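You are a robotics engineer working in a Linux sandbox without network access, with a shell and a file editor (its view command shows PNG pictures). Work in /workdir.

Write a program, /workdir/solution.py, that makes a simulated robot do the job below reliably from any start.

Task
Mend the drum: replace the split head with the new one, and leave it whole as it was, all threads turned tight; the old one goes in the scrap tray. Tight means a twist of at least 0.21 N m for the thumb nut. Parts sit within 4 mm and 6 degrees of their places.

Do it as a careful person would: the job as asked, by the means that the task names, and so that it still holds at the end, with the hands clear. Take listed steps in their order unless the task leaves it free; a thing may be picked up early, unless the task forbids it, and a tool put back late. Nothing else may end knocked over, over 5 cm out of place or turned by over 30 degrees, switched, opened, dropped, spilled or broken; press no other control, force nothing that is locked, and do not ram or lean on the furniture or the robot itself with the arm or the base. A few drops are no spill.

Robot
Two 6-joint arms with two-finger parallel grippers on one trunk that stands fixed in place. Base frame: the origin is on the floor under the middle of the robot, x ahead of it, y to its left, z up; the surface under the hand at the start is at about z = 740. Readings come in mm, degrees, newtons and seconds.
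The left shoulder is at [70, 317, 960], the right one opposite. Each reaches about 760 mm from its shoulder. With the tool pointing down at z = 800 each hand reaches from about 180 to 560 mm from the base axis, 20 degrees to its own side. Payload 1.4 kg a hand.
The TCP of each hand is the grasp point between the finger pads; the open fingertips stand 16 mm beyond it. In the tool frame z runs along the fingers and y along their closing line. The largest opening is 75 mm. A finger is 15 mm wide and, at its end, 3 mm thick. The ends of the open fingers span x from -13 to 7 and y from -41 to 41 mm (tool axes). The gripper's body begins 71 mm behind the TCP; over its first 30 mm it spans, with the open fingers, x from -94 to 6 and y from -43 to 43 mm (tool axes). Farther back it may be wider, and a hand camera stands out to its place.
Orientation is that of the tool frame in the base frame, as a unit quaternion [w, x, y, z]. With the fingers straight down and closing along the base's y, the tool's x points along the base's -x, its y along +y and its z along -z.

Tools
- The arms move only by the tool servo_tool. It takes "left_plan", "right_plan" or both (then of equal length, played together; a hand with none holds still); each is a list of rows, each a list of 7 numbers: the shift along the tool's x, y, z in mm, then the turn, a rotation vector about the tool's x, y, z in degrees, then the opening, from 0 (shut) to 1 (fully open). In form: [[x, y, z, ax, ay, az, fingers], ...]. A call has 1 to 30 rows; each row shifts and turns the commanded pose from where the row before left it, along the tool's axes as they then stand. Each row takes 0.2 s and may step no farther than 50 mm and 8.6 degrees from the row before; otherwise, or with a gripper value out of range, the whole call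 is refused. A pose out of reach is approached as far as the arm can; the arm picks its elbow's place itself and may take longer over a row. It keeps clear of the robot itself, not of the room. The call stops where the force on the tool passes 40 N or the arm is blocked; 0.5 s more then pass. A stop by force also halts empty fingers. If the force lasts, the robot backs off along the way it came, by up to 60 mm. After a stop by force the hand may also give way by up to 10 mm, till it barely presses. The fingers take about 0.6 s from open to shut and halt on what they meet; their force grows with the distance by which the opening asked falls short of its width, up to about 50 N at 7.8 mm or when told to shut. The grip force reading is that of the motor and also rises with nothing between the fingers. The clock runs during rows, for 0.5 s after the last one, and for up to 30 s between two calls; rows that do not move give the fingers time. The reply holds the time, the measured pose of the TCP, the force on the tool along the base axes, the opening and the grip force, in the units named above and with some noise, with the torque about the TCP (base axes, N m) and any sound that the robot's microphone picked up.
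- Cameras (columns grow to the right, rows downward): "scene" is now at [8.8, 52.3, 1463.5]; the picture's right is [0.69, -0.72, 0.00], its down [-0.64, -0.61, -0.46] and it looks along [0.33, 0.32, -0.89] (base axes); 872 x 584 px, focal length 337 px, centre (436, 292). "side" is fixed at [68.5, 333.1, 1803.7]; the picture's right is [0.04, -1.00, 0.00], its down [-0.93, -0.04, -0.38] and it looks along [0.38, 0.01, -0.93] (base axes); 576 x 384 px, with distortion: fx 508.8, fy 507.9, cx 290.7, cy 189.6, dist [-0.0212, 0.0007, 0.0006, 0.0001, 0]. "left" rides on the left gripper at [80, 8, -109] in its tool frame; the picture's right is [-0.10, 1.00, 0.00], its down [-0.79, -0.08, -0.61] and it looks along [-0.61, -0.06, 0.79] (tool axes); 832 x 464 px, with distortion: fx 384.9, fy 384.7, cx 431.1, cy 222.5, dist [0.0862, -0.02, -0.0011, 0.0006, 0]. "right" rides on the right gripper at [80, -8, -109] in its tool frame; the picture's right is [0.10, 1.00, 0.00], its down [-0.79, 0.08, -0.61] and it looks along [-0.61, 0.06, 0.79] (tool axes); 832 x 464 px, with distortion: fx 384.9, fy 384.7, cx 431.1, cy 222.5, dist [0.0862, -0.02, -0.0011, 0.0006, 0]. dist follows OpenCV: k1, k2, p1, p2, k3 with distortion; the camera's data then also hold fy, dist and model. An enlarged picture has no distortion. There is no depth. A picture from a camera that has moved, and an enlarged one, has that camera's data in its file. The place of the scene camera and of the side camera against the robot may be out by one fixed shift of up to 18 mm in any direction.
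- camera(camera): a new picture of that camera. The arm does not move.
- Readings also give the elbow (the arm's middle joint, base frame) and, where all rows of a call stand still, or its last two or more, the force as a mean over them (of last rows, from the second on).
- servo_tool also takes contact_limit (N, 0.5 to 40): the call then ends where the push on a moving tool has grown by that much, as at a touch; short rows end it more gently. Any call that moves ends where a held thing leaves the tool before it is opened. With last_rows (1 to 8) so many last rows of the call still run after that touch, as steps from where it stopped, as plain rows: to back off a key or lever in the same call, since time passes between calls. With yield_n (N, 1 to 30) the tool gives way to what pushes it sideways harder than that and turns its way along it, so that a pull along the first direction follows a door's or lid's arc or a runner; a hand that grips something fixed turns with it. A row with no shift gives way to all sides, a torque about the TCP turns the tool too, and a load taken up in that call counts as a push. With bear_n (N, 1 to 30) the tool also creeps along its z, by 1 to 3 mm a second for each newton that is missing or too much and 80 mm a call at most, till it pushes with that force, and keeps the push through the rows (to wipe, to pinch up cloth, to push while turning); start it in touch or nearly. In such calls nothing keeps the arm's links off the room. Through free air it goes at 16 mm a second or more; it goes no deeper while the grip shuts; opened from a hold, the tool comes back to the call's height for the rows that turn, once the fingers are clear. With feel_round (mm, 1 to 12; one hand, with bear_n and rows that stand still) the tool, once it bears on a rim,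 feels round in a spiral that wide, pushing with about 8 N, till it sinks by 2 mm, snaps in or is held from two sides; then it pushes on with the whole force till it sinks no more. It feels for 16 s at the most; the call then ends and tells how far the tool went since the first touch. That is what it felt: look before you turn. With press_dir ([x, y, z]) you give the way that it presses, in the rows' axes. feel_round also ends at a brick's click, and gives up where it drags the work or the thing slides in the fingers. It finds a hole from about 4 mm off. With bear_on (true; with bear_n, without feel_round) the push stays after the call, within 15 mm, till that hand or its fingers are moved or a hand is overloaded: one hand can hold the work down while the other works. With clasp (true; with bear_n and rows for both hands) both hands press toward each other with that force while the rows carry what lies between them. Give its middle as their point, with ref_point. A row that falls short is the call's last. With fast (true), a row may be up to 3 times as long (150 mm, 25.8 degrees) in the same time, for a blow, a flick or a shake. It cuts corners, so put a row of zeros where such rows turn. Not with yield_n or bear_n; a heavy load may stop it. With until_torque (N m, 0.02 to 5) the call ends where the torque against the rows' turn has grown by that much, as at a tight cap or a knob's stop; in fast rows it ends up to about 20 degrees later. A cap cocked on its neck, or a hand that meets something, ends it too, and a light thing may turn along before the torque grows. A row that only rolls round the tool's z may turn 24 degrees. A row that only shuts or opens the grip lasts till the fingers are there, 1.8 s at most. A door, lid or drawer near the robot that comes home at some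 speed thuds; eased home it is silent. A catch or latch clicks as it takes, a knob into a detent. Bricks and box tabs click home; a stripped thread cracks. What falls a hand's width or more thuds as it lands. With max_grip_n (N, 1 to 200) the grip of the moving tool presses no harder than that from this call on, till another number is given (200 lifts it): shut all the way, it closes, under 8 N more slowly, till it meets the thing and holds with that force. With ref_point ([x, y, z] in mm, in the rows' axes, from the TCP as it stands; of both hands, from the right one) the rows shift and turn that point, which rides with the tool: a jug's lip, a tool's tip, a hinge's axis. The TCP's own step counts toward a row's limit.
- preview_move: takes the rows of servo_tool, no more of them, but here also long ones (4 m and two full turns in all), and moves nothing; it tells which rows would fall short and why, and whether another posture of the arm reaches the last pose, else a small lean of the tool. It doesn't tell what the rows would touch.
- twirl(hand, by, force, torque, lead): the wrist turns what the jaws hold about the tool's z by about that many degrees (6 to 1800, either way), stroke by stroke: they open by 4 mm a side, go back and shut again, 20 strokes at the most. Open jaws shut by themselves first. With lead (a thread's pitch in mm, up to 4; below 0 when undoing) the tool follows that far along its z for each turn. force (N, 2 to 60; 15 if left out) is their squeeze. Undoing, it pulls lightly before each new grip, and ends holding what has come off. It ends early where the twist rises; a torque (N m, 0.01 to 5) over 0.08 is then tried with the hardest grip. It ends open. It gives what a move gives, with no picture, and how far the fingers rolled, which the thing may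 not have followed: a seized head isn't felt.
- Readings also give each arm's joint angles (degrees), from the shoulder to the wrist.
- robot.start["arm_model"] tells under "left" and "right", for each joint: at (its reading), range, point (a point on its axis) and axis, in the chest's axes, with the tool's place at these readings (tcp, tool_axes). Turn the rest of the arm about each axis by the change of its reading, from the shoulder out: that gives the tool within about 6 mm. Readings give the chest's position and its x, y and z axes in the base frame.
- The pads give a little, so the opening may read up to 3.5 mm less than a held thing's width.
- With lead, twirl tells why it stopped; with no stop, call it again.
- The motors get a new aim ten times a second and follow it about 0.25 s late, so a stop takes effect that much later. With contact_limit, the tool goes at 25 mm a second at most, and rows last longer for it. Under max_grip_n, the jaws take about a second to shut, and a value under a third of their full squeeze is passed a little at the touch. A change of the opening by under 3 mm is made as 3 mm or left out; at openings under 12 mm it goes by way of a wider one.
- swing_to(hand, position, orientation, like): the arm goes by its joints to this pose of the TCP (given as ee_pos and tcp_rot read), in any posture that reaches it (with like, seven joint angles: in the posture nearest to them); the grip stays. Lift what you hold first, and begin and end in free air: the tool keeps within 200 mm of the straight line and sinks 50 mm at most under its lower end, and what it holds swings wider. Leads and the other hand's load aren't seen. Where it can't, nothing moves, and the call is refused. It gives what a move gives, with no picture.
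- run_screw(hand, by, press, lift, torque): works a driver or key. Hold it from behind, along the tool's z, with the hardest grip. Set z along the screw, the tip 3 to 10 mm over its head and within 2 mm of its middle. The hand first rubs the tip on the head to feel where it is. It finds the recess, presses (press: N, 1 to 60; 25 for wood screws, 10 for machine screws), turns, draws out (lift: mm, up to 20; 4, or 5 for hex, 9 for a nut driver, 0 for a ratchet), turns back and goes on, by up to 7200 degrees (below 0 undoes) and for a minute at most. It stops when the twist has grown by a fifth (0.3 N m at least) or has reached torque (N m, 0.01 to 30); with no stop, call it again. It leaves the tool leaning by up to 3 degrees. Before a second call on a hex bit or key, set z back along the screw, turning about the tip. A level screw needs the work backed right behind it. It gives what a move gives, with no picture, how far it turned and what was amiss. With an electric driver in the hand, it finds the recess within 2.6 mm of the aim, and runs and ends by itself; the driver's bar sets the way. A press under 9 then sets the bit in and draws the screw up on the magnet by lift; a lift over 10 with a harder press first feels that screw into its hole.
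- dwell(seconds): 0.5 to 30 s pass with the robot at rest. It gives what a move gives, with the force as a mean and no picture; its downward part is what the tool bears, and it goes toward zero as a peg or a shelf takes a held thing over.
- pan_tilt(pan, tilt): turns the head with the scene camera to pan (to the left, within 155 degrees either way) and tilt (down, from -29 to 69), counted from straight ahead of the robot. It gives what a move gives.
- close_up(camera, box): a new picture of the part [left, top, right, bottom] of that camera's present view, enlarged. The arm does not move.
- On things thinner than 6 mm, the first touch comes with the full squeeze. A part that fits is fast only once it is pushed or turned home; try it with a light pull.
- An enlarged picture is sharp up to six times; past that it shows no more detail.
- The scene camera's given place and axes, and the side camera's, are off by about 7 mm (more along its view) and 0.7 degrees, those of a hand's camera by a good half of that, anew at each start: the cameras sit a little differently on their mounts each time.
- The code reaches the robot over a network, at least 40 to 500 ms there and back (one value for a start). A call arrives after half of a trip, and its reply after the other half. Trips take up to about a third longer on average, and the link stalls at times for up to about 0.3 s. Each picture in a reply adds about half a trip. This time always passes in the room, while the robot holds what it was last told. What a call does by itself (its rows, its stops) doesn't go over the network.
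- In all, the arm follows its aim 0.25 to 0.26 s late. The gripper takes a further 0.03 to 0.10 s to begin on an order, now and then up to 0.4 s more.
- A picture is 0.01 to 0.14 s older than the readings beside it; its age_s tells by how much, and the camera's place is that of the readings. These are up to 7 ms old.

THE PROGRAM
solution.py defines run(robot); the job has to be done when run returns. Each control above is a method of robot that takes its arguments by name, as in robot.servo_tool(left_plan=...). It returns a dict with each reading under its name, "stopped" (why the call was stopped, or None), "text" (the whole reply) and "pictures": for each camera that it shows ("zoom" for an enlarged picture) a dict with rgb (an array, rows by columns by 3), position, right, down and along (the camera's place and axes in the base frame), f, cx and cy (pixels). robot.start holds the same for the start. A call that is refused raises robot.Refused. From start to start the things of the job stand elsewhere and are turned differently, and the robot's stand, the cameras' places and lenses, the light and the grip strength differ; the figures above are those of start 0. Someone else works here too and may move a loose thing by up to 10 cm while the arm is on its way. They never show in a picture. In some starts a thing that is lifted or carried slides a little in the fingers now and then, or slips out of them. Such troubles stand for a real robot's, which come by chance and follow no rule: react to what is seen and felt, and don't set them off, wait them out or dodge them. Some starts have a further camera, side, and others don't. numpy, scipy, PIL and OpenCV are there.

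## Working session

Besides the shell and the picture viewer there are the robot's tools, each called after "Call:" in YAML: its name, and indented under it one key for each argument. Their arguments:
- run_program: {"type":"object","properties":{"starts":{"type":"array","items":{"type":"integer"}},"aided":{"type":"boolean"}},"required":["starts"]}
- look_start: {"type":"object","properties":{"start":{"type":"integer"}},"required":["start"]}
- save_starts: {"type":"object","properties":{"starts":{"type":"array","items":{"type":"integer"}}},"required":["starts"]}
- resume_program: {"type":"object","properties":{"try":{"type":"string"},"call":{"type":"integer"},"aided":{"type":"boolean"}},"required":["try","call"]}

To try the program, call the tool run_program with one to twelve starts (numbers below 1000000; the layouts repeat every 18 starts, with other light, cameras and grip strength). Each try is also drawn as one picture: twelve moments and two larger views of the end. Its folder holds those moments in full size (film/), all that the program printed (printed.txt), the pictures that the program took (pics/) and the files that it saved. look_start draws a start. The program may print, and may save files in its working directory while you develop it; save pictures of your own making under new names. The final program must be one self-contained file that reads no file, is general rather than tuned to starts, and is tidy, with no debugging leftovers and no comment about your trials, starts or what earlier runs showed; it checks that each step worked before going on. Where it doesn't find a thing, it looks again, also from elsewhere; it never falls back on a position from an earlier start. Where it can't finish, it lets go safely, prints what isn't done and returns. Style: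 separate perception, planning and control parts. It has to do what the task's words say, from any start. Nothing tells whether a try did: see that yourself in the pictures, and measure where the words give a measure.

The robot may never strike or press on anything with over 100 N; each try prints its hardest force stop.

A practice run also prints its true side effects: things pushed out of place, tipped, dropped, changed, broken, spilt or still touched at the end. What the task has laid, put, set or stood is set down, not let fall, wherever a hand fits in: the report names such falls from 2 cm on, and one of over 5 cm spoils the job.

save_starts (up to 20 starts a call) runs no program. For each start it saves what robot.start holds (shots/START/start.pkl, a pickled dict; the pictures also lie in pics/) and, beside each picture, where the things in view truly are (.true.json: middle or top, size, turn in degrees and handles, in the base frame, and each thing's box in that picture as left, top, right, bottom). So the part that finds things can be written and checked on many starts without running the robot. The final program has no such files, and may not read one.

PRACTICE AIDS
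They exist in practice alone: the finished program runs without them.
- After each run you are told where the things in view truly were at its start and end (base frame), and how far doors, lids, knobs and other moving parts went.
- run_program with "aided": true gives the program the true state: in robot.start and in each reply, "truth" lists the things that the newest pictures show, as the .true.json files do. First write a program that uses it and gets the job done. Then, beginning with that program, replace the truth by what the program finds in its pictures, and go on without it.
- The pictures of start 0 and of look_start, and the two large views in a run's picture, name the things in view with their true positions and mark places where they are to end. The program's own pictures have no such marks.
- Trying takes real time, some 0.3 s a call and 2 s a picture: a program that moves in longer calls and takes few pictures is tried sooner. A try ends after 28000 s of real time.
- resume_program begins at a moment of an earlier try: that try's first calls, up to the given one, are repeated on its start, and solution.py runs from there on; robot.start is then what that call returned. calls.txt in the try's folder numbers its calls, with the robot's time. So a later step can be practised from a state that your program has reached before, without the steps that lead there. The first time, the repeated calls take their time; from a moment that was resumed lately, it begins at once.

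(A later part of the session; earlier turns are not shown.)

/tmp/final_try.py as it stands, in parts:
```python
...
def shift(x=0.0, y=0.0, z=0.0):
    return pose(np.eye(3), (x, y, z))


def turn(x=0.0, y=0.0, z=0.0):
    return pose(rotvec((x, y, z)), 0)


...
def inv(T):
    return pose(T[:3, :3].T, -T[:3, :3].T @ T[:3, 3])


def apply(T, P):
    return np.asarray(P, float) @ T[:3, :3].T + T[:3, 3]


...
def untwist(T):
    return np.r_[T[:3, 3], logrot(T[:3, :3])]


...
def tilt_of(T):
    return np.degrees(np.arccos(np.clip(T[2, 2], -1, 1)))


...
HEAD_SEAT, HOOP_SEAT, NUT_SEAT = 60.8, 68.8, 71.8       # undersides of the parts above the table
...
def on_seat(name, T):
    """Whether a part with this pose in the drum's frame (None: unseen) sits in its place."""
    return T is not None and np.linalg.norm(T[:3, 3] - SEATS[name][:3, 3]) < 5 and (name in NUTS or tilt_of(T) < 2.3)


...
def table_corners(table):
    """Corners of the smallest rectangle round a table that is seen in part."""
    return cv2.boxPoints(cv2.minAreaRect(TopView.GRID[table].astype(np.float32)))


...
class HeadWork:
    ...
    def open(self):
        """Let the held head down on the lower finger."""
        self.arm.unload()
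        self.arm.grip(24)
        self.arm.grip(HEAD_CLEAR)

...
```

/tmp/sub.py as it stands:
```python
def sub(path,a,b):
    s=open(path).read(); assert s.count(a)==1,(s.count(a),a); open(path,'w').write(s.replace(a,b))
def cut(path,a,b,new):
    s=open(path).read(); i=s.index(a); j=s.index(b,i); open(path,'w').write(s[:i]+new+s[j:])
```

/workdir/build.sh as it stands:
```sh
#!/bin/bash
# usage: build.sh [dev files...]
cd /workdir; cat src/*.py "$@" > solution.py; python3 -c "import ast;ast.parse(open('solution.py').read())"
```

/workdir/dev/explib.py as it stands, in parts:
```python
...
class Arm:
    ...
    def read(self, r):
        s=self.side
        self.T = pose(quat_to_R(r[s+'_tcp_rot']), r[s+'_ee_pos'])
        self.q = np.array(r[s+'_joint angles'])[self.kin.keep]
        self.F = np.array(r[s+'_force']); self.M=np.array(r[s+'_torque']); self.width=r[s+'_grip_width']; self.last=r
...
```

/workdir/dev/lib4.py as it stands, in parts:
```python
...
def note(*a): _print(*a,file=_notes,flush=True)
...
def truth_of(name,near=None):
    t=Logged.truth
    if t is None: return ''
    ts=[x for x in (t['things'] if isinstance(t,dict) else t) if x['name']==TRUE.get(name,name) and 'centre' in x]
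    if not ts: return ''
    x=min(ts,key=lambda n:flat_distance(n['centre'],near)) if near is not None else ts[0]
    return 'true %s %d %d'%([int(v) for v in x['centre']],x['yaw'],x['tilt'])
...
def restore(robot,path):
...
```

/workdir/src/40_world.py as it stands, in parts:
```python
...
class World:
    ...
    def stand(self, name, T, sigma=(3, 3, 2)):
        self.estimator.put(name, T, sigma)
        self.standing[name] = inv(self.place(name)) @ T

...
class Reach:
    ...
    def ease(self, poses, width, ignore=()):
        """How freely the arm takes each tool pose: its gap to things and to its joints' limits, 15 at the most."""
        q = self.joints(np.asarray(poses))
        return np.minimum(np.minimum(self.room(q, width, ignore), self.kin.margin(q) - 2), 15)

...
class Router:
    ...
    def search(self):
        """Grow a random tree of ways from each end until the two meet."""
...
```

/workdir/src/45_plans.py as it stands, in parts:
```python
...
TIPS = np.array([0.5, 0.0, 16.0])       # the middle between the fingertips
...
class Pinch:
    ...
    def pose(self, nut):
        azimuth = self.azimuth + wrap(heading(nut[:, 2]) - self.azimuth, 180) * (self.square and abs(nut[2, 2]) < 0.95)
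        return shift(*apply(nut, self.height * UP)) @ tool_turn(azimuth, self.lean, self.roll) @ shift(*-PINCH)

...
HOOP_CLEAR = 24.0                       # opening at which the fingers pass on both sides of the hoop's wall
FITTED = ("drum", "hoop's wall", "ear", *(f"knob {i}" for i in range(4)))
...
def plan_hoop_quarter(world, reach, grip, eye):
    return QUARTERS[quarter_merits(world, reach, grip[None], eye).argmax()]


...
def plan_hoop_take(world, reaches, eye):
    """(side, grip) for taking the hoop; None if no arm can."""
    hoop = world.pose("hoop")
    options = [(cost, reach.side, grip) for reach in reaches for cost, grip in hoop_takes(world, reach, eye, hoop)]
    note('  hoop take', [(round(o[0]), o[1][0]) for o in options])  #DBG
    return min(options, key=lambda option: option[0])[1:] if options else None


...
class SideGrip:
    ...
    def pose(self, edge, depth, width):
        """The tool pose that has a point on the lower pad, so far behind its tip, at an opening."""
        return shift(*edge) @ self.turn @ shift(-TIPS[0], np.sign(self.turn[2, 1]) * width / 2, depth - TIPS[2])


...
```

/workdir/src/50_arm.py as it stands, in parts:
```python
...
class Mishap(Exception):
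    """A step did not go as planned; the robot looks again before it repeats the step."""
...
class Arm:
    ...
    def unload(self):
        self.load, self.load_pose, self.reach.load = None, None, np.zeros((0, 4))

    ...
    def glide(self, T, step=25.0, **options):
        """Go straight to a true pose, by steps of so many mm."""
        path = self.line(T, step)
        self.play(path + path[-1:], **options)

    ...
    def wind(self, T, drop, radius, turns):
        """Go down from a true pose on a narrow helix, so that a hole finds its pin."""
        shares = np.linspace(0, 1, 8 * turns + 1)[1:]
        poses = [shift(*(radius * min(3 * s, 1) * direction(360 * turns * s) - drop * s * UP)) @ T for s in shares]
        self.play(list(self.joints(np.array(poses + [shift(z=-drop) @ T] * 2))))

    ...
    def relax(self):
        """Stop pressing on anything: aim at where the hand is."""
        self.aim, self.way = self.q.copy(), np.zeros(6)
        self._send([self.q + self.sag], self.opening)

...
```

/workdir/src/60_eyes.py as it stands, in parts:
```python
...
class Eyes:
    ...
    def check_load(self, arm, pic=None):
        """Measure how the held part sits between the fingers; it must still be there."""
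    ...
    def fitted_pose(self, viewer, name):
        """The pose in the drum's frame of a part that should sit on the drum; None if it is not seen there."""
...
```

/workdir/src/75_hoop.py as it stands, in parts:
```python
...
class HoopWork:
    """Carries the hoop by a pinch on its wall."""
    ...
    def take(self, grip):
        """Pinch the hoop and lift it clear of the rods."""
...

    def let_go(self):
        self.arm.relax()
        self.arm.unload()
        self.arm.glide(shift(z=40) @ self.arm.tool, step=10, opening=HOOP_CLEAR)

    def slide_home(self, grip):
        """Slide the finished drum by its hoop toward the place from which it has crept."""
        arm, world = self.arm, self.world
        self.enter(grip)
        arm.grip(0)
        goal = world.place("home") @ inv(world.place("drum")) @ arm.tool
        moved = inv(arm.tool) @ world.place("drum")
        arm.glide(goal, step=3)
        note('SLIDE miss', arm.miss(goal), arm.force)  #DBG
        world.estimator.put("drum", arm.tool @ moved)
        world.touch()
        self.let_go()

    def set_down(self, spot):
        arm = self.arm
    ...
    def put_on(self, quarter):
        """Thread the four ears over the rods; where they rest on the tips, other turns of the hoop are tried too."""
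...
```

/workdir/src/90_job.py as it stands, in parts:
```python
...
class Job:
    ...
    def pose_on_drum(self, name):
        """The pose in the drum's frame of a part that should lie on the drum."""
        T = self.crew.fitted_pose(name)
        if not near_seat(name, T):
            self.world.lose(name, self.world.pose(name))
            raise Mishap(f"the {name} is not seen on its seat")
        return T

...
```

```bash
cd /workdir && sed -n '/    def _send/,/    def glide/p' src/50_arm.py | grep -v '#DBG$' | head -90; grep -n -A8 "^def on_seat\|^def near_seat" src/*.py | cut -d- -f3- | head -24; python3 - <<'E'
exec(open('/tmp/sub.py').read())
p='src/75_hoop.py'
sub(p,'''    def let_go(self):
        self.arm.relax()
        self.arm.unload()
        self.arm.glide(shift(z=40) @ self.arm.tool, step=10, opening=HOOP_CLEAR)
''','''    def let_go(self, rise=40):
        self.arm.relax()
        self.arm.unload()
        self.arm.glide(shift(z=rise) @ self.arm.tool, step=10, opening=HOOP_CLEAR)

    def leave_on_drum(self):
        """Let go and see that the hoop stays down. A fingertip that is wedged between it and the head is rocked out."""
        arm, start = self.arm, self.arm.tool
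        wall = apply(inv(self.world.pose("hoop")) @ start, TIPS) * [1, 1, 0]
        rocking = np.array([shift(z=8) @ start @ shift(*TIPS) @ turn(y=lean) @ shift(*-TIPS) for lean in range(-18, 19, 6)])
        self.let_go(16)
        for _ in range(5):
            T = self.eyes.fitted_pose(self.eyes.scene, "hoop")
            note('LEAVE', None if T is None else round(apply(T, wall)[2] - HOOP_SEAT, 1), (arm.tool - start)[:3, 3], arm.force, truth_of('hoop'), truth_of('new head'))  #DBG
            if T is None or apply(T, wall)[2] < HOOP_SEAT + 4:
                return arm.glide(shift(z=40) @ start, step=10)
            free = list(rocking[arm.reach.ease(rocking, HOOP_CLEAR, FITTED) > 2])
            for end in (free[:1] + free[-1:]) * 3:
                arm.glide(end)
            arm.glide(shift(z=16) @ start)
        raise Mishap("a finger does not come free of the hoop")
''')
sub(p,'''                    self.let_go()
                    return
''','''                    return self.leave_on_drum()
''')
E
cat > dev/x_wedge.py <<'E'

def main(robot):
    import glob,re
    for run in glob.glob('/workdir/runs/03[89]_*')+glob.glob('/workdir/runs/041_*'):
        m=re.search(r'CHECKPOINT 5 \d+ .* t (\S+) real',open(run+'/notes.txt').read())
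        if m and abs(float(m[1])-robot.start['t'])<0.3 and run[-3:] in '261 260 249 266 246': break
    else: raise SystemExit('no checkpoint')
    job=restore(robot,run+'/ck_5.pkl'); crew,W=job.crew,job.world
    if getattr(W,'corners',None) is None: W.corners=table_corners(W.table>0)
    spot=W.pose('hoop')
    for dz in HIGH:
        side,grip=plan_hoop_take(W,crew.reaches,crew.eye); w=HoopWork(crew,side); a=w.arm
        w.take(shift(z=dz)@grip); a.glide(shift(-60,0,40)@a.tool); a.glide(shift(60,0,-30)@a.tool); crew.eyes.check_load(a)
        note('HIGH',dz,'tips',apply(inv(a.load_pose),TIPS)[2].round(1),'in grip',untwist(a.load_pose@grip)[3:],'tool tilt %.1f'%(180-tilt_of(a.tool)),'w',a.width,truth_of('hoop'))
        w.set_down(spot)
    for dz in DEEP_:
        side,grip=plan_hoop_take(W,crew.reaches,crew.eye); w=HoopWork(crew,side); a=w.arm
        w.take(shift(z=dz)@grip); note('DEEP',dz,'tips',apply(inv(a.load_pose),TIPS)[2].round(1))
        q=plan_hoop_quarter(W,a.reach,inv(a.load_pose),crew.eye); leave=w.leave_on_drum
        def pressed():
            a.wind(a.tool,PRESS,3,2); note('PRESSED',a.force,truth_of('hoop')); leave()
        w.leave_on_drum=pressed; w.put_on(q)
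        note('LEFT',truth_of('hoop'),truth_of('new head'),on_seat('hoop',job.pose_on_drum('hoop')))
        w.take(q@grip); w.set_down(spot@inv(q)); W.stand('hoop',W.pose('hoop')@q)
HIGH=(0,3,6,8); DEEP_=(-6,-8); PRESS=10
E
bash build.sh dev/lib4.py dev/x_wedge.py
```

```text
    def _send(self, commands, opening, **options):
        """Play commanded joint values as rows; returns whether a torque that was asked for ended them."""
        most = 3.0 if options.get("fast") else 1.0
        rows, ends, at = [], [], self.kin.forward(self.command)
        for goal in self.kin.forward(np.clip(commands, self.kin.lo + 0.5, self.kin.hi - 0.5)):
            step = untwist(inv(at) @ goal)
            count = int(max(np.linalg.norm(step[:3]) / 49, np.linalg.norm(step[3:]) / 8.55) / most) + 1
            for k in range(count, 0, -1):
                step = np.round(untwist(inv(at) @ goal) / k, 8)
                at = at @ twist(step)
                rows.append([*step.tolist(), float(np.clip(opening / self.FULL_WIDTH, 0, 1))])
                ends.append(at)
        for i in range(0, len(rows), 30):
            try:
                reply = self.robot.servo_tool(**{self.name + "_plan": rows[i:i + 30]}, **options)
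            except self.robot.Refused as refusal:
                raise Mishap(f"a move was refused: {refusal}") from refusal
            self._read(reply)
            self.command, self.opening = self.kin.inverse(ends[i:i + 30][-1]), opening
            if reply["stopped"] or "out of reach" in reply["text"]:
                self.command, self.aim, self.way = self.q.copy(), self.q.copy(), np.zeros(6)
                if "torque grew" in (reply["stopped"] or ""):
                    return True
                raise Mishap(reply["stopped"] or f"a pose is beyond the {self.name} arm's reach")
        return False

    def _anchor(self):
        """Command the present pose outright, since the small errors of rows add up in the commanded pose."""
        command = self.q + self.sag
        T = self.kin.forward(command)
        try:
            reply = self.robot.swing_to(hand=self.name, position=T[:3, 3].tolist(), like=self.angles,
                                        orientation=np.roll(Rotation.from_matrix(T[:3, :3]).as_quat(), 1).tolist())
        except self.robot.Refused:
            return
        self._read(reply)
        self.command, self.aim, self.way = self.q.copy() if reply["stopped"] else command, self.q.copy(), np.zeros(6)

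    def play(self, path, opening=None, free=False, **options):
        """Follow read joint values, each joint led by its friction in the way that it is going; a new opening is
        set first. A move through free air also tells how large that friction is."""
        if self.kin.margin(np.array(path)).min() < min(self.kin.margin(self.aim) - 1, -8):
            raise Mishap(f"a pose is beyond the {self.name} arm's reach")
        opening = self.opening if opening is None else opening
        commands = [self.command] * (2 if opening < self.opening else int(opening > self.opening))
        trailing, run = self.q.copy() if free else self.aim.copy(), np.zeros(6)
        for q in path:
            way = np.where(np.abs(q - trailing) > 0.03, np.sign(q - trailing), self.way)
            run = np.where(way == self.way, run, 0) + 0.7 * np.abs(q - trailing)
            trailing += 0.7 * (q - trailing)
            self.way, self.aim = way, q
            commands.append(q + self.sag + way * self.friction)
        twisted = self._send(commands, opening, **options)
        if free:
            short = np.clip(self.aim - self.q, -0.6, 0.6) * (run > 0.8)
            self.sag = np.clip(self.sag + 0.1 * short, -0.5, 0.5)
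            self.friction = np.clip(self.friction + 0.15 * short * self.way, 0.4 * self.FRICTION, 2 * self.FRICTION)
        return twisted

    def line(self, T, step=25.0, angle=6.0):
        """Read joint values along the straight way to a true pose."""
        start = self.estimator.tool(self.name, self.aim)
        move = untwist(inv(start) @ T)
        count = int(max(np.linalg.norm(move[:3]) / step, np.linalg.norm(move[3:]) / angle)) + 1
        return list(self.joints(np.array([between(start, T, (k + 1) / count) for k in range(count)])))

    def glide(self, T, step=25.0, **options):
src/20_shapes.py:231:def near_seat(name, T):
    """Whether a part with this pose in the drum's frame (None: unseen) is on its rod, on the shell or over the rods."""
    if T is None:
        return False
    off = T[:3, 3] - SEATS[name][:3, 3]
    if name in NUTS:
        return np.hypot(*off[:2]) < 5 and off[2] < THREAD + 5
    return np.linalg.norm(off) < (5 if name == "hoop" else 28) and tilt_of(T) < (3 if name == "hoop" else 16)


src/20_shapes.py:241:def on_seat(name, T):
    """Whether a part with this pose in the drum's frame (None: unseen) sits in its place."""
    return T is not None and np.linalg.norm(T[:3, 3] - SEATS[name][:3, 3]) < 5 and (name in NUTS or tilt_of(T) < 2.3)


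def drum_shape(fitted, muted=()):
    """The shell with the parts that are on it, given as their poses by name."""
    parts = [(BARE_SHELL, np.eye(4))] + [(SHAPES[name], T) for name, T in fitted.items()]
    return Group([part for part in parts if part[0] not in muted], [part for part in parts if part[0] in muted])
```

Call:
resume_program:
  try: "039_start260"
  call: 510
  aided: true

```text
start 260: the program ran to its end; ended at 1203 s after 170 calls; force stops 0; side effects: none; picture: runs/046_start260/film.png
truly, at the start (base frame, mm): new head middle [646.0, 101.0, 779.0], turned -155.0 degrees; drum hoop middle [417.0, 7.0, 821.0], turned -135.0 degrees; thumb nut middle [417.0, -92.0, 831.0], turned -135.0 degrees; thumb nut middle [516.0, 7.0, 831.0], turned -135.0 degrees; thumb nut middle [417.0, 106.0, 831.0], turned -135.0 degrees; thumb nut middle [318.0, 7.0, 831.0], turned -135.0 degrees; split head middle [417.0, 7.0, 809.0], turned -135.0 degrees; scrap tray top [273.0, -304.0, 744.0], turned -126.0 degrees; small drum shell middle [417.0, 7.0, 783.0], turned -135.0 degrees; scrap tray middle [273.0, -304.0, 755.0], turned -126.0 degrees
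truly, at the end (base frame, mm): new head middle [424.0, 2.0, 809.0], turned 177.0 degrees; drum hoop middle [661.0, 328.0, 752.0], turned -68.0 degrees; thumb nut middle [481.0, -176.0, 758.0], turned -99.0 degrees; thumb nut middle [498.0, 133.0, 758.0], turned -150.0 degrees; thumb nut middle [438.0, 183.0, 758.0], turned -123.0 degrees; thumb nut middle [315.0, -99.0, 758.0], turned -173.0 degrees; split head middle [275.0, -336.0, 752.0], turned -163.0 degrees; scrap tray top [273.0, -304.0, 744.0], turned -126.0 degrees; head rest middle [646.0, 101.0, 762.0], turned -155.0 degrees; small drum shell middle [424.0, 3.0, 783.0], turned -133.0 degrees; scrap tray middle [273.0, -304.0, 755.0], turned -126.0 degrees
```

```bash
cd /workdir && cp old/solution_045.py solution.py; grep "HIGH\|DEEP\|PRESSED\|LEAVE\|LEFT\|MISHAP\|DOWN\|Mishap\|Error\|   #" runs/046_start260/notes.txt | sed 's/  */ /g' | cut -c1-170 | head -40
```

```text
HIGH 0 tips 10.6 in grip [-0.19 -0.12 -1.71] tool tilt 5.5 w 2.8 true [639, 334, 779] -66 6
HIGH 3 tips 13.6 in grip [-0.81 -0.02 -1.39] tool tilt 4.3 w 2.6 true [641, 335, 780] -62 5
HIGH 6 tips 15.3 in grip [-1.24 -0.36 -1.27] tool tilt 4.3 w 1.9 true [640, 337, 783] -62 5
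HIGH 8 tips 19.2 in grip [-2.25 -0.44 -0.36] tool tilt 3.4 w 1.9 true [642, 338, 782] -62 6
DEEP -6 tips 1.8
DOWN 1 [-0.75 1.34 70.53 -1.39 0.57 75.49 -0.7 -0.11 74.95 -0.06 0.66 69.99] [ 4.5 -1.4 2.8]
PRESSED [ 4.6 -1.7 2.8] true [423, 2, 823] -136 2
LEAVE 17.1 [-4.47 7.35 15.44] [-1.9 0. -3.8] true [424, 1, 829] -135 6 true [425, 1, 815] 174 5
LEAVE 0.1 [ 4.69 -1.75 20.02] [ 4.9 -2.9 0. ] true [424, 2, 821] -136 0 true [424, 1, 809] 173 0
LEFT true [424, 2, 821] -136 0 true [424, 1, 809] 173 0 True
DEEP -8 tips 4.6
DOWN 3 [ 0.96 -1.84 74.72 1.47 -1.34 74.99 0.97 -0.82 73.9 0.46 -1.33 73.64] [ 3.2 -1. 2.9]
DOWN 4 [ 0.63 -1.9 72.89 0.7 -1.84 74.57 0.63 -1.77 74.03 0.56 -1.83 72.35] [ 4.6 -1.3 1.1]
PRESSED [ 3.7 -2.2 2.6] true [425, 2, 825] -134 1
LEAVE 0.4 [ 5.69 -0.32 22.32] [ 0. 0.1 -1.3] true [424, 2, 821] -134 0 true [424, 1, 809] 176 0
LEFT true [424, 2, 821] -134 0 true [424, 1, 809] 176 0 True
```

```bash
cd /workdir; ls; grep -n "def hoop_grips" -A32 src/45_plans.py; grep -n "hoop_grips" src/*.py
```

```text
build.sh
dev
final.sh
old
pics
runs
shots
solution.py
src
start0
view
258:def hoop_grips(lean):
259-    """Tool poses in the hoop's frame that pinch its wall from above between two ears, the best first."""
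260-    at = shift(HOOP_WALL, 0, 10.5 + 5 * np.sin(np.radians(lean)))
261-    return np.array([quarter @ turn(z=45 + aside) @ at @ tool_turn(way, lean) @ shift(*-TIPS)
262-                     for aside in (0, -15, 15) for way in (90, -90) for quarter in QUARTERS])
263-
264-
265-def hoop_ease(reach, poses, ignore):
266-    return np.minimum(reach.ease(poses, HOOP_CLEAR, ignore), reach.ease(shift(z=45) @ poses, HOOP_CLEAR, ignore))
267-
268-
269-def hoop_merit(world, reach, poses, eye):
270-    """How well tool poses suit the hoop on the drum: they are free, and the scene camera sees past the arm."""
271-    ease = hoop_ease(reach, poses, (*FITTED, "hoop"))
272-    hidden = reach.hidden_share(shift(z=25) @ poses, apply(world.place("drum", ROD_TOP), HOOP.rim), eye)
273-    return np.where(ease > 5, ease - 30 * hidden, -np.inf)
274-
275-
276-def quarter_merits(world, reach, grips, eye):
277-    """The merit of each grip for each quarter turn of the hoop on the drum; its former turn is preferred."""
278-    drum = world.place("drum", HOOP_SEAT)
279-    return np.array([hoop_merit(world, reach, drum @ quarter @ grips, eye) - 8 * (k > 0) for k, quarter in enumerate(QUARTERS)])
280-
281-
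282-def plan_hoop_quarter(world, reach, grip, eye):
283-    return QUARTERS[quarter_merits(world, reach, grip[None], eye).argmax()]
284-
285-
286-def hoop_takes(world, reach, eye, hoop):
287-    """Yields (cost, grip) for each lean at which a hand can take the hoop from a pose and work at the drum."""
288-    ignore = ("hoop", *FITTED) if world.ground(hoop[:3, 3]) > HEAD_SEAT else ("hoop",)
289-    for lean in (0, 15, 30):
290-        grips = hoop_grips(lean)
src/45_plans.py:258:def hoop_grips(lean):
src/45_plans.py:290:        grips = hoop_grips(lean)
```

```bash
cd /workdir; cat src/75_hoop.py; diff -r src old/src_045 | head -80
```

```text
# ======================================================================================
# The job: the hoop
# ======================================================================================

class HoopWork:
    """Carries the hoop by a pinch on its wall."""

    def __init__(self, crew, side):
        self.crew, self.world, self.eyes = crew, crew.world, crew.eyes
        self.arm = crew.take_arm(side)

    def enter(self, grip):
        """Bring the open fingers round the hoop's wall, however it lies; returns the hoop's pose."""
        arm, world = self.arm, self.world
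        arm.travel(arm.joints(world.pose("hoop") @ shift(z=35) @ grip), HOOP_CLEAR)
        self.eyes.confirm(arm, "drum" if "hoop" in world.fitted else "hoop")
        arm.settle(world.pose("hoop") @ grip, 6, free=True)
        return world.pose("hoop")

    def take(self, grip):
        """Pinch the hoop and lift it clear of the rods."""
        arm, world = self.arm, self.world
        world.missed.append(world.pose("hoop") @ grip)
        hoop = self.enter(grip)
        arm.hold("hoop", shift(y=arm.miss(hoop @ grip)[1]) @ inv(arm.tool) @ hoop)
        world.remove("hoop")
        rise = 38
        if flat_distance(hoop[:3, 3], world.place("drum")[:3, 3]) < 2 * ROD_CIRCLE:
            rise = max(rise, TABLE + ROD_TOP + 35 - apply(hoop, HOOP.rim)[:, 2].min())
            world.touch()
        arm.hoist(rise, 4, opening=0, free=True)
        self.eyes.check_load(arm)
        world.missed.clear()

    def draw(self, hook, pull):
        """Reach into the hoop with the shut fingers and draw it over the table, making up for how the wrist gives."""
        arm, world = self.arm, self.world
        arm.travel(arm.joints(shift(z=45) @ world.pose("hoop") @ hook), 0)
        self.eyes.confirm(arm, "hoop")
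        hoop = world.pose("hoop")
        lead = arm.settle(hoop @ hook, 6, free=True)
        for length in np.arange(20, np.linalg.norm(pull) + 15, 10):
            T = hoop @ shift(*(length * unit(pull))) @ hook
            arm.glide(T @ shift(*lead), step=5)
            note('   draw', length, arm.miss(T), lead, arm.force, truth_of('hoop'))  #DBG
            lead = np.clip(lead - 0.7 * arm.miss(T), -25, 25)
        world.stand("hoop", hoop @ shift(*pull), (8, 8, 10))
        arm.glide(shift(z=45) @ world.pose("hoop") @ hook, step=8)
        self.eyes.confirm(arm, "hoop")

    def let_go(self, rise=40):
        self.arm.relax()
        self.arm.unload()
        self.arm.glide(shift(z=rise) @ self.arm.tool, step=10, opening=HOOP_CLEAR)

    def leave_on_drum(self):
        """Let go and see that the hoop stays down. A fingertip that is wedged between it and the head is rocked out."""
        arm, start = self.arm, self.arm.tool
        wall = apply(inv(self.world.pose("hoop")) @ start, TIPS) * [1, 1, 0]
        rocking = np.array([shift(z=8) @ start @ shift(*TIPS) @ turn(y=lean) @ shift(*-TIPS) for lean in range(-18, 19, 6)])
        self.let_go(16)
        for _ in range(5):
            T = self.eyes.fitted_pose(self.eyes.scene, "hoop")
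            note('LEAVE', None if T is None else round(apply(T, wall)[2] - HOOP_SEAT, 1), (arm.tool - start)[:3, 3], arm.force, truth_of('hoop'), truth_of('new head'))  #DBG
            if T is None or apply(T, wall)[2] < HOOP_SEAT + 4:
                return arm.glide(shift(z=40) @ start, step=10)
            free = list(rocking[arm.reach.ease(rocking, HOOP_CLEAR, FITTED) > 2])
            for end in (free[:1] + free[-1:]) * 3:
                arm.glide(end)
            arm.glide(shift(z=16) @ start)
        raise Mishap("a finger does not come free of the hoop")

    def slide_home(self, grip):
        """Slide the finished drum by its hoop toward the place from which it has crept."""
        arm, world = self.arm, self.world
        self.enter(grip)
        arm.grip(0)
        goal = world.place("home") @ inv(world.place("drum")) @ arm.tool
        moved = inv(arm.tool) @ world.place("drum")
        arm.glide(goal, step=3)
        note('SLIDE miss', arm.miss(goal), arm.force)  #DBG
        world.estimator.put("drum", arm.tool @ moved)
        world.touch()
        self.let_go()

    def set_down(self, spot):
        arm = self.arm
        arm.travel(arm.joints(shift(z=25) @ spot @ inv(arm.load_pose)))
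        self.eyes.check_load(arm)
        if not arm.lower(spot @ inv(arm.load_pose)):
            raise Mishap("the hoop did not meet the table")
        self.world.stand("hoop", levelled(arm.tool @ arm.load_pose, TABLE))
        self.let_go()
        self.eyes.confirm(arm, "hoop")

    def offset(self, quarter):
        """The held hoop's pose in the drum's frame."""
        return inv(self.world.place("drum") @ quarter) @ self.arm.tool @ self.arm.load_pose

    def measure(self, quarter):
        """Where each hole of the held hoop is against the foot of its rod."""
        arm = self.arm
        if arm.width < 1 or not self.eyes.sight(arm):
            self.eyes.check_load(arm)
            self.eyes.look(arm, "drum")
        return np.array([(self.offset(quarter) @ rod_pose(i) - rod_pose(i))[:3, 3] for i in range(4)])

    def put_on(self, quarter):
        """Thread the four ears over the rods; where they rest on the tips, other turns of the hoop are tried too."""
        arm, world, lead = self.arm, self.world, np.eye(4)
        turns = itertools.cycle([quarter @ turn(z=yaw) for yaw in (0, 1.5, -1.5, 0)])

        def goal(height):
            return world.place("drum", height) @ quarter @ lead @ inv(arm.load_pose)

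        self.eyes.look(self.eyes.scene, "drum")
        arm.travel(arm.joints(goal(ROD_TOP + 25)))
        self.eyes.check_load(arm)
        self.measure(quarter)
        for attempt in range(12):
            arm.glide(goal(ROD_TOP + 8), step=3)
            miss = self.offset(quarter)
            holes = self.measure(quarter)
            note('HOVER', attempt, holes.ravel(), 'miss', miss[:2, 3], round(heading(miss[:, 0]), 1))  #DBG
            if np.linalg.norm(holes[:, :2], axis=1).max() < 1.6 + 0.15 * attempt:
                arm.glide(goal(ROD_TOP - 3), step=2)
                arm.wind(goal(ROD_TOP - 3), ROD_TOP - HOOP_SEAT + 1, 1.5 + 0.1 * attempt, 2)
                world.touch()
                holes = self.measure(quarter)
                note('DOWN', attempt, holes.ravel(), arm.force)  #DBG
                if holes[:, 2].max() < ROD_TOP - 8 and holes[:, 2].mean() < HOOP_SEAT + 5:
                    world.fitted["hoop"] = SEATS["hoop"]
                    return self.leave_on_drum()
                quarter = next(turns)
            lead = lead @ upright(-0.7 * miss[0, 3], -0.7 * miss[1, 3], 0, -0.7 * heading(miss[:, 0]))
            arm.glide(goal(ROD_TOP + 25), step=6)
        raise Mishap("the hoop does not go over the rods")
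diff -r src/75_hoop.py old/src_045/75_hoop.py
53c53
<     def let_go(self, rise=40):
---
>     def let_go(self):
56,73c56
<         self.arm.glide(shift(z=rise) @ self.arm.tool, step=10, opening=HOOP_CLEAR)
< 
<     def leave_on_drum(self):
<         """Let go and see that the hoop stays down. A fingertip that is wedged between it and the head is rocked out."""
<         arm, start = self.arm, self.arm.tool
<         wall = apply(inv(self.world.pose("hoop")) @ start, TIPS) * [1, 1, 0]
<         rocking = np.array([shift(z=8) @ start @ shift(*TIPS) @ turn(y=lean) @ shift(*-TIPS) for lean in range(-18, 19, 6)])
<         self.let_go(16)
<         for _ in range(5):
<             T = self.eyes.fitted_pose(self.eyes.scene, "hoop")
<             note('LEAVE', None if T is None else round(apply(T, wall)[2] - HOOP_SEAT, 1), (arm.tool - start)[:3, 3], arm.force, truth_of('hoop'), truth_of('new head'))  #DBG
<             if T is None or apply(T, wall)[2] < HOOP_SEAT + 4:
<                 return arm.glide(shift(z=40) @ start, step=10)
<             free = list(rocking[arm.reach.ease(rocking, HOOP_CLEAR, FITTED) > 2])
<             for end in (free[:1] + free[-1:]) * 3:
<                 arm.glide(end)
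<             arm.glide(shift(z=16) @ start)
<         raise Mishap("a finger does not come free of the hoop")
---
>         self.arm.glide(shift(z=40) @ self.arm.tool, step=10, opening=HOOP_CLEAR)
135c118,119
<                     return self.leave_on_drum()
---
>                     self.let_go()
>                     return
```

```bash
cd /workdir; sed -n 286,345p src/45_plans.py; grep -n "^HOOP\|^TIPS\|^ROD_\|^HEAD_" src/*.py; grep -n "def hoop_shape" -A22 src/20_shapes.py
```

```text
def hoop_takes(world, reach, eye, hoop):
    """Yields (cost, grip) for each lean at which a hand can take the hoop from a pose and work at the drum."""
    ignore = ("hoop", *FITTED) if world.ground(hoop[:3, 3]) > HEAD_SEAT else ("hoop",)
    for lean in (0, 15, 30):
        grips = hoop_grips(lean)
        ease = np.minimum(hoop_ease(reach, hoop @ grips, ignore), reach.ease(hoop @ shift(z=35) @ grips, HOOP_CLEAR, ignore))
        merit = quarter_merits(world, reach, grips, eye).max(0) + np.minimum(ease - 8, 0) - np.arange(len(grips)) / 16
        merit = np.where(ease < 3, -np.inf, merit - 12 * world.misses(hoop @ grips))
        if merit.max() > -np.inf:
            yield lean / 3 - merit.max() / 2, grips[merit.argmax()]


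def plan_hoop_take(world, reaches, eye):
    """(side, grip) for taking the hoop; None if no arm can."""
    hoop = world.pose("hoop")
    options = [(cost, reach.side, grip) for reach in reaches for cost, grip in hoop_takes(world, reach, eye, hoop)]
    note('  hoop take', [(round(o[0]), o[1][0]) for o in options])  #DBG
    return min(options, key=lambda option: option[0])[1:] if options else None


def plan_hoop_draw(world, reaches, eye):
    """(side, tool pose, shift), both in the hoop's frame, for shut fingers that reach into a hoop which lies too far off
    and draw it to where it can be taken; None if no arm can."""
    hoop, options = world.pose("hoop"), []
    for reach, length, way in itertools.product(reaches, (50, 80, 110), range(0, 360, 20)):
        pull = -length * direction(way)
        stages = np.array([hoop @ shift(*(share * pull)) for share in (0, 0.5, 1)])
        balls = np.vstack([rim_balls(HOOP, T) for T in stages[1:]])
        room = min(world.clearance(balls, ["table", "hoop"]).min(), world.inside_table(stages[2, :3, 3]) - HOOP_WALL, 30)
        hooks = np.array([shift(*(8 * UP - 52 * direction(way))) @ tool_turn(way, lean, roll) @ shift(*-TIPS)
                          for lean in (0, 15, 30, 42) for roll in (90, -90)])
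        ease = hoop_ease(reach, stages[:, None] @ hooks, ["table", "hoop"]).min(0)
        if room > 5 and ease.max() > 3:
            options += [(cost - room - ease.max(), reach.side, hooks[ease.argmax()], pull)
                        for cost, _ in hoop_takes(world, reach, eye, stages[2])]
    note('  hoop draw', [(round(o[0]), o[1][0], round(180 - tilt_of(o[2])), (hoop[:3, :3] @ o[3])[:2].round()) for o in sorted(options, key=lambda o: o[0])[:2]])  #DBG
    return min(options, key=lambda option: option[0])[1:] if options else None


# --- the heads

class SideGrip:
    """A hand that points at a head from the side and a little from above, one finger over its edge and one under it.
    Its angles count from the head's plane, whose normal is up."""

    def __init__(self, side, roll, azimuth, pitch, up=UP):
        self.side, self.roll, self.azimuth, self.pitch, self.up = side, roll, azimuth, pitch, up
        slope = turn(*(np.degrees(np.arccos(min(up[2], 1))) * direction(heading(up) + 90)))
        self.ahead, self.turn = apply(slope, direction(azimuth)), slope @ tool_turn(azimuth, 90 - pitch, roll)

    def edge(self, centre):
        return centre - HEAD_RADIUS * self.ahead

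    def pose(self, edge, depth, width):
        """The tool pose that has a point on the lower pad, so far behind its tip, at an opening."""
        return shift(*edge) @ self.turn @ shift(-TIPS[0], np.sign(self.turn[2, 1]) * width / 2, depth - TIPS[2])


HEAD_CLEAR = 34.0                       # opening at which the fingers pass round a head's edge
HEAD_WAYS = (("drum", "tray"), ("new head", "drum"))
src/20_shapes.py:9:ROD_CIRCLE, ROD_TOP = 99.0, 86.0
src/20_shapes.py:10:HEAD_SEAT, HOOP_SEAT, NUT_SEAT = 60.8, 68.8, 71.8       # undersides of the parts above the table
src/20_shapes.py:12:HEAD_RADIUS, HEAD_HEIGHT = 84.5, 16.0
src/20_shapes.py:13:HOOP_WALL, HOOP_HEIGHT, EAR_REACH = 82.6, 24.0, 109.0
src/45_plans.py:8:TIPS = np.array([0.5, 0.0, 16.0])       # the middle between the fingertips
src/45_plans.py:254:HOOP_CLEAR = 24.0                       # opening at which the fingers pass on both sides of the hoop's wall
src/45_plans.py:344:HEAD_CLEAR = 34.0                       # opening at which the fingers pass round a head's edge
src/45_plans.py:345:HEAD_WAYS = (("drum", "tray"), ("new head", "drum"))
```

```bash
cd /workdir; export OMP_NUM_THREADS=1; sed -i 's/at = shift(HOOP_WALL, 0, 10.5 + 5 \* np.sin/at = shift(HOOP_WALL, 0, 13 + 5 * np.sin/' src/45_plans.py
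python - <<'E'
exec(open('/tmp/sub.py').read())
sub('/workdir/src/45_plans.py','''    """Tool poses in the hoop's frame that pinch its wall from above between two ears, the best first."""''','''    """Tool poses in the hoop's frame that pinch its wall between two ears, above a head that lies in it; the best first."""''')
E
sed -n 258,262p src/45_plans.py; cat final.sh; bash final.sh; grep -c "DBG\|note(" solution.py; wc -l solution.py; cat dev/mock2.sh
```

```text
def hoop_grips(lean):
    """Tool poses in the hoop's frame that pinch its wall between two ears, above a head that lies in it; the best first."""
    at = shift(HOOP_WALL, 0, 13 + 5 * np.sin(np.radians(lean)))
    return np.array([quarter @ turn(z=45 + aside) @ at @ tool_turn(way, lean) @ shift(*-TIPS)
                     for aside in (0, -15, 15) for way in (90, -90) for quarter in QUARTERS])
#!/bin/bash
# the self-contained program, without the development lines
cd /workdir; cat src/*.py | grep -v '#DBG$' > "${1:-solution.py}"
python3 dev/lint.py "${1:-solution.py}"
undefined []
unused defs []
unused names []
unused attrs []
  unused in hides {'eye'}
  unused in edges {'eye'}
  unused in edges {'eye'}
  unused in edges {'eye'}
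  unused in hides {'eye'}
3412 lines; 53 over 120; 2 over 130; longest 131
0
3411 solution.py
# usage: mock2.sh "<python list of seeds>"
cd /workdir; export OMP_NUM_THREADS=1 OPENBLAS_NUM_THREADS=1
(python3 dev/mock2.py "list($1)[0::2]" > /tmp/m2a.txt 2>&1 & python3 dev/mock2.py "list($1)[1::2]" > /tmp/m2b.txt 2>&1; wait)
```

```bash
cd /workdir; export OMP_NUM_THREADS=1; time bash dev/mock2.sh "[10000+s for s in range(258,264)]"; cat /tmp/m2a.txt /tmp/m2b.txt | cut -c1-220 | tail -30; rm -rf old/src_047; cp -r src old/src_047; cp solution.py old/solution_047.py; grep -c "DBG\|note(" solution.py
```

```text
         ~~~^^^^^^^
  File "<string>", line 3459, in run
  File "<string>", line 3448, in do
  File "<string>", line 3422, in persist
  File "<string>", line 3376, in fit_hoop
  File "<string>", line 3105, in put_on
  File "<string>", line 3036, in leave_on_drum
NameError: name 'truth_of' is not defined. Did you mean: 'tilt_of'?
10261 L9 t 828 cpu 14 lllrlh ERROR Traceback (most recent call last):
  File "/workdir/dev/mock2.py", line 63, in <module>
    try: run(robot)
         ~~~^^^^^^^
  File "<string>", line 3459, in run
  File "<string>", line 3448, in do
  File "<string>", line 3422, in persist
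  File "<string>", line 3376, in fit_hoop
  File "<string>", line 3105, in put_on
  File "<string>", line 3036, in leave_on_drum
NameError: name 'truth_of' is not defined. Did you mean: 'tilt_of'?
10263 L11 t 829 cpu 17 llrrlh ERROR Traceback (most recent call last):
  File "/workdir/dev/mock2.py", line 63, in <module>
    try: run(robot)
         ~~~^^^^^^^
  File "<string>", line 3459, in run
  File "<string>", line 3448, in do
  File "<string>", line 3422, in persist
  File "<string>", line 3376, in fit_hoop
  File "<string>", line 3105, in put_on
  File "<string>", line 3036, in leave_on_drum
NameError: name 'truth_of' is not defined. Did you mean: 'tilt_of'?
0
real	1m6.982s
user	1m57.095s
sys	0m0.219s
```

```bash
cd /workdir; export OMP_NUM_THREADS=1; grep -n "truth_of" src/*.py | cut -c1-90
sed -i "s/, truth_of('hoop'), truth_of('new head'))  #DBG/)  #DBG/; s/, truth_of('hoop'))  #DBG/)  #DBG/" src/75_hoop.py; grep -n "truth_of" src/*.py | cut -c1-90
bash dev/mock2.sh "[10000+s for s in range(252,270)]"; cat /tmp/m2a.txt /tmp/m2b.txt | cut -c1-200 | tail -30; bash final.sh | head -4; cmp solution.py old/solution_047.py; rm -rf old/src_047; cp -r src old/src_047
```

```text
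src/75_hoop.py:47:            note('   draw', length, arm.miss(T), lead, arm.force, truth_
src/75_hoop.py:66:            note('LEAVE', None if T is None else round(apply(T, wall)[2]
10252 L0 t 1653 cpu 23 llllrhllllllllllllllll 
10254 L2 t 2086 cpu 23 lllrrhlllrrllllllrrlll 
10256 L4 t 1721 cpu 30 rrlllhllrrrllrrllrrllr 
10258 L6 t 1800 cpu 26 lrrrrhrrrllrrrrrrllrrr 
10260 L8 t 1895 cpu 35 rrlllhlllrrllllllrrlll 
10262 L10 t 1849 cpu 40 lllrlhrllllllrrllllllr 
Traceback (most recent call last):
  File "/workdir/dev/mock2.py", line 61, in <module>
    RUN=RUNS[SEED%1000]; LAYOUT=SEED%1000%18
        ~~~~^^^^^^^^^^^
KeyError: 264
10253 L1 t 1904 cpu 31 lllrlhlllrrllllllrrlll 
10255 L3 t 1902 cpu 58 lllrlhlllrrllllllrrlll 
10257 L5 t 1712 cpu 34 llrrlhrrlllrrllrrllrrl 
10259 L7 t 1876 cpu 33 lllrrhlllrrllllllrrlll 
10261 L9 t 1868 cpu 25 lllrlhlllrrllllllrrlll 
10263 L11 t 1895 cpu 28 llrrlhllrrrllrrllrrllr 
Traceback (most recent call last):
  File "/workdir/dev/mock2.py", line 61, in <module>
    RUN=RUNS[SEED%1000]; LAYOUT=SEED%1000%18
        ~~~~^^^^^^^^^^^
KeyError: 265
undefined []
unused defs []
unused names []
unused attrs []
```

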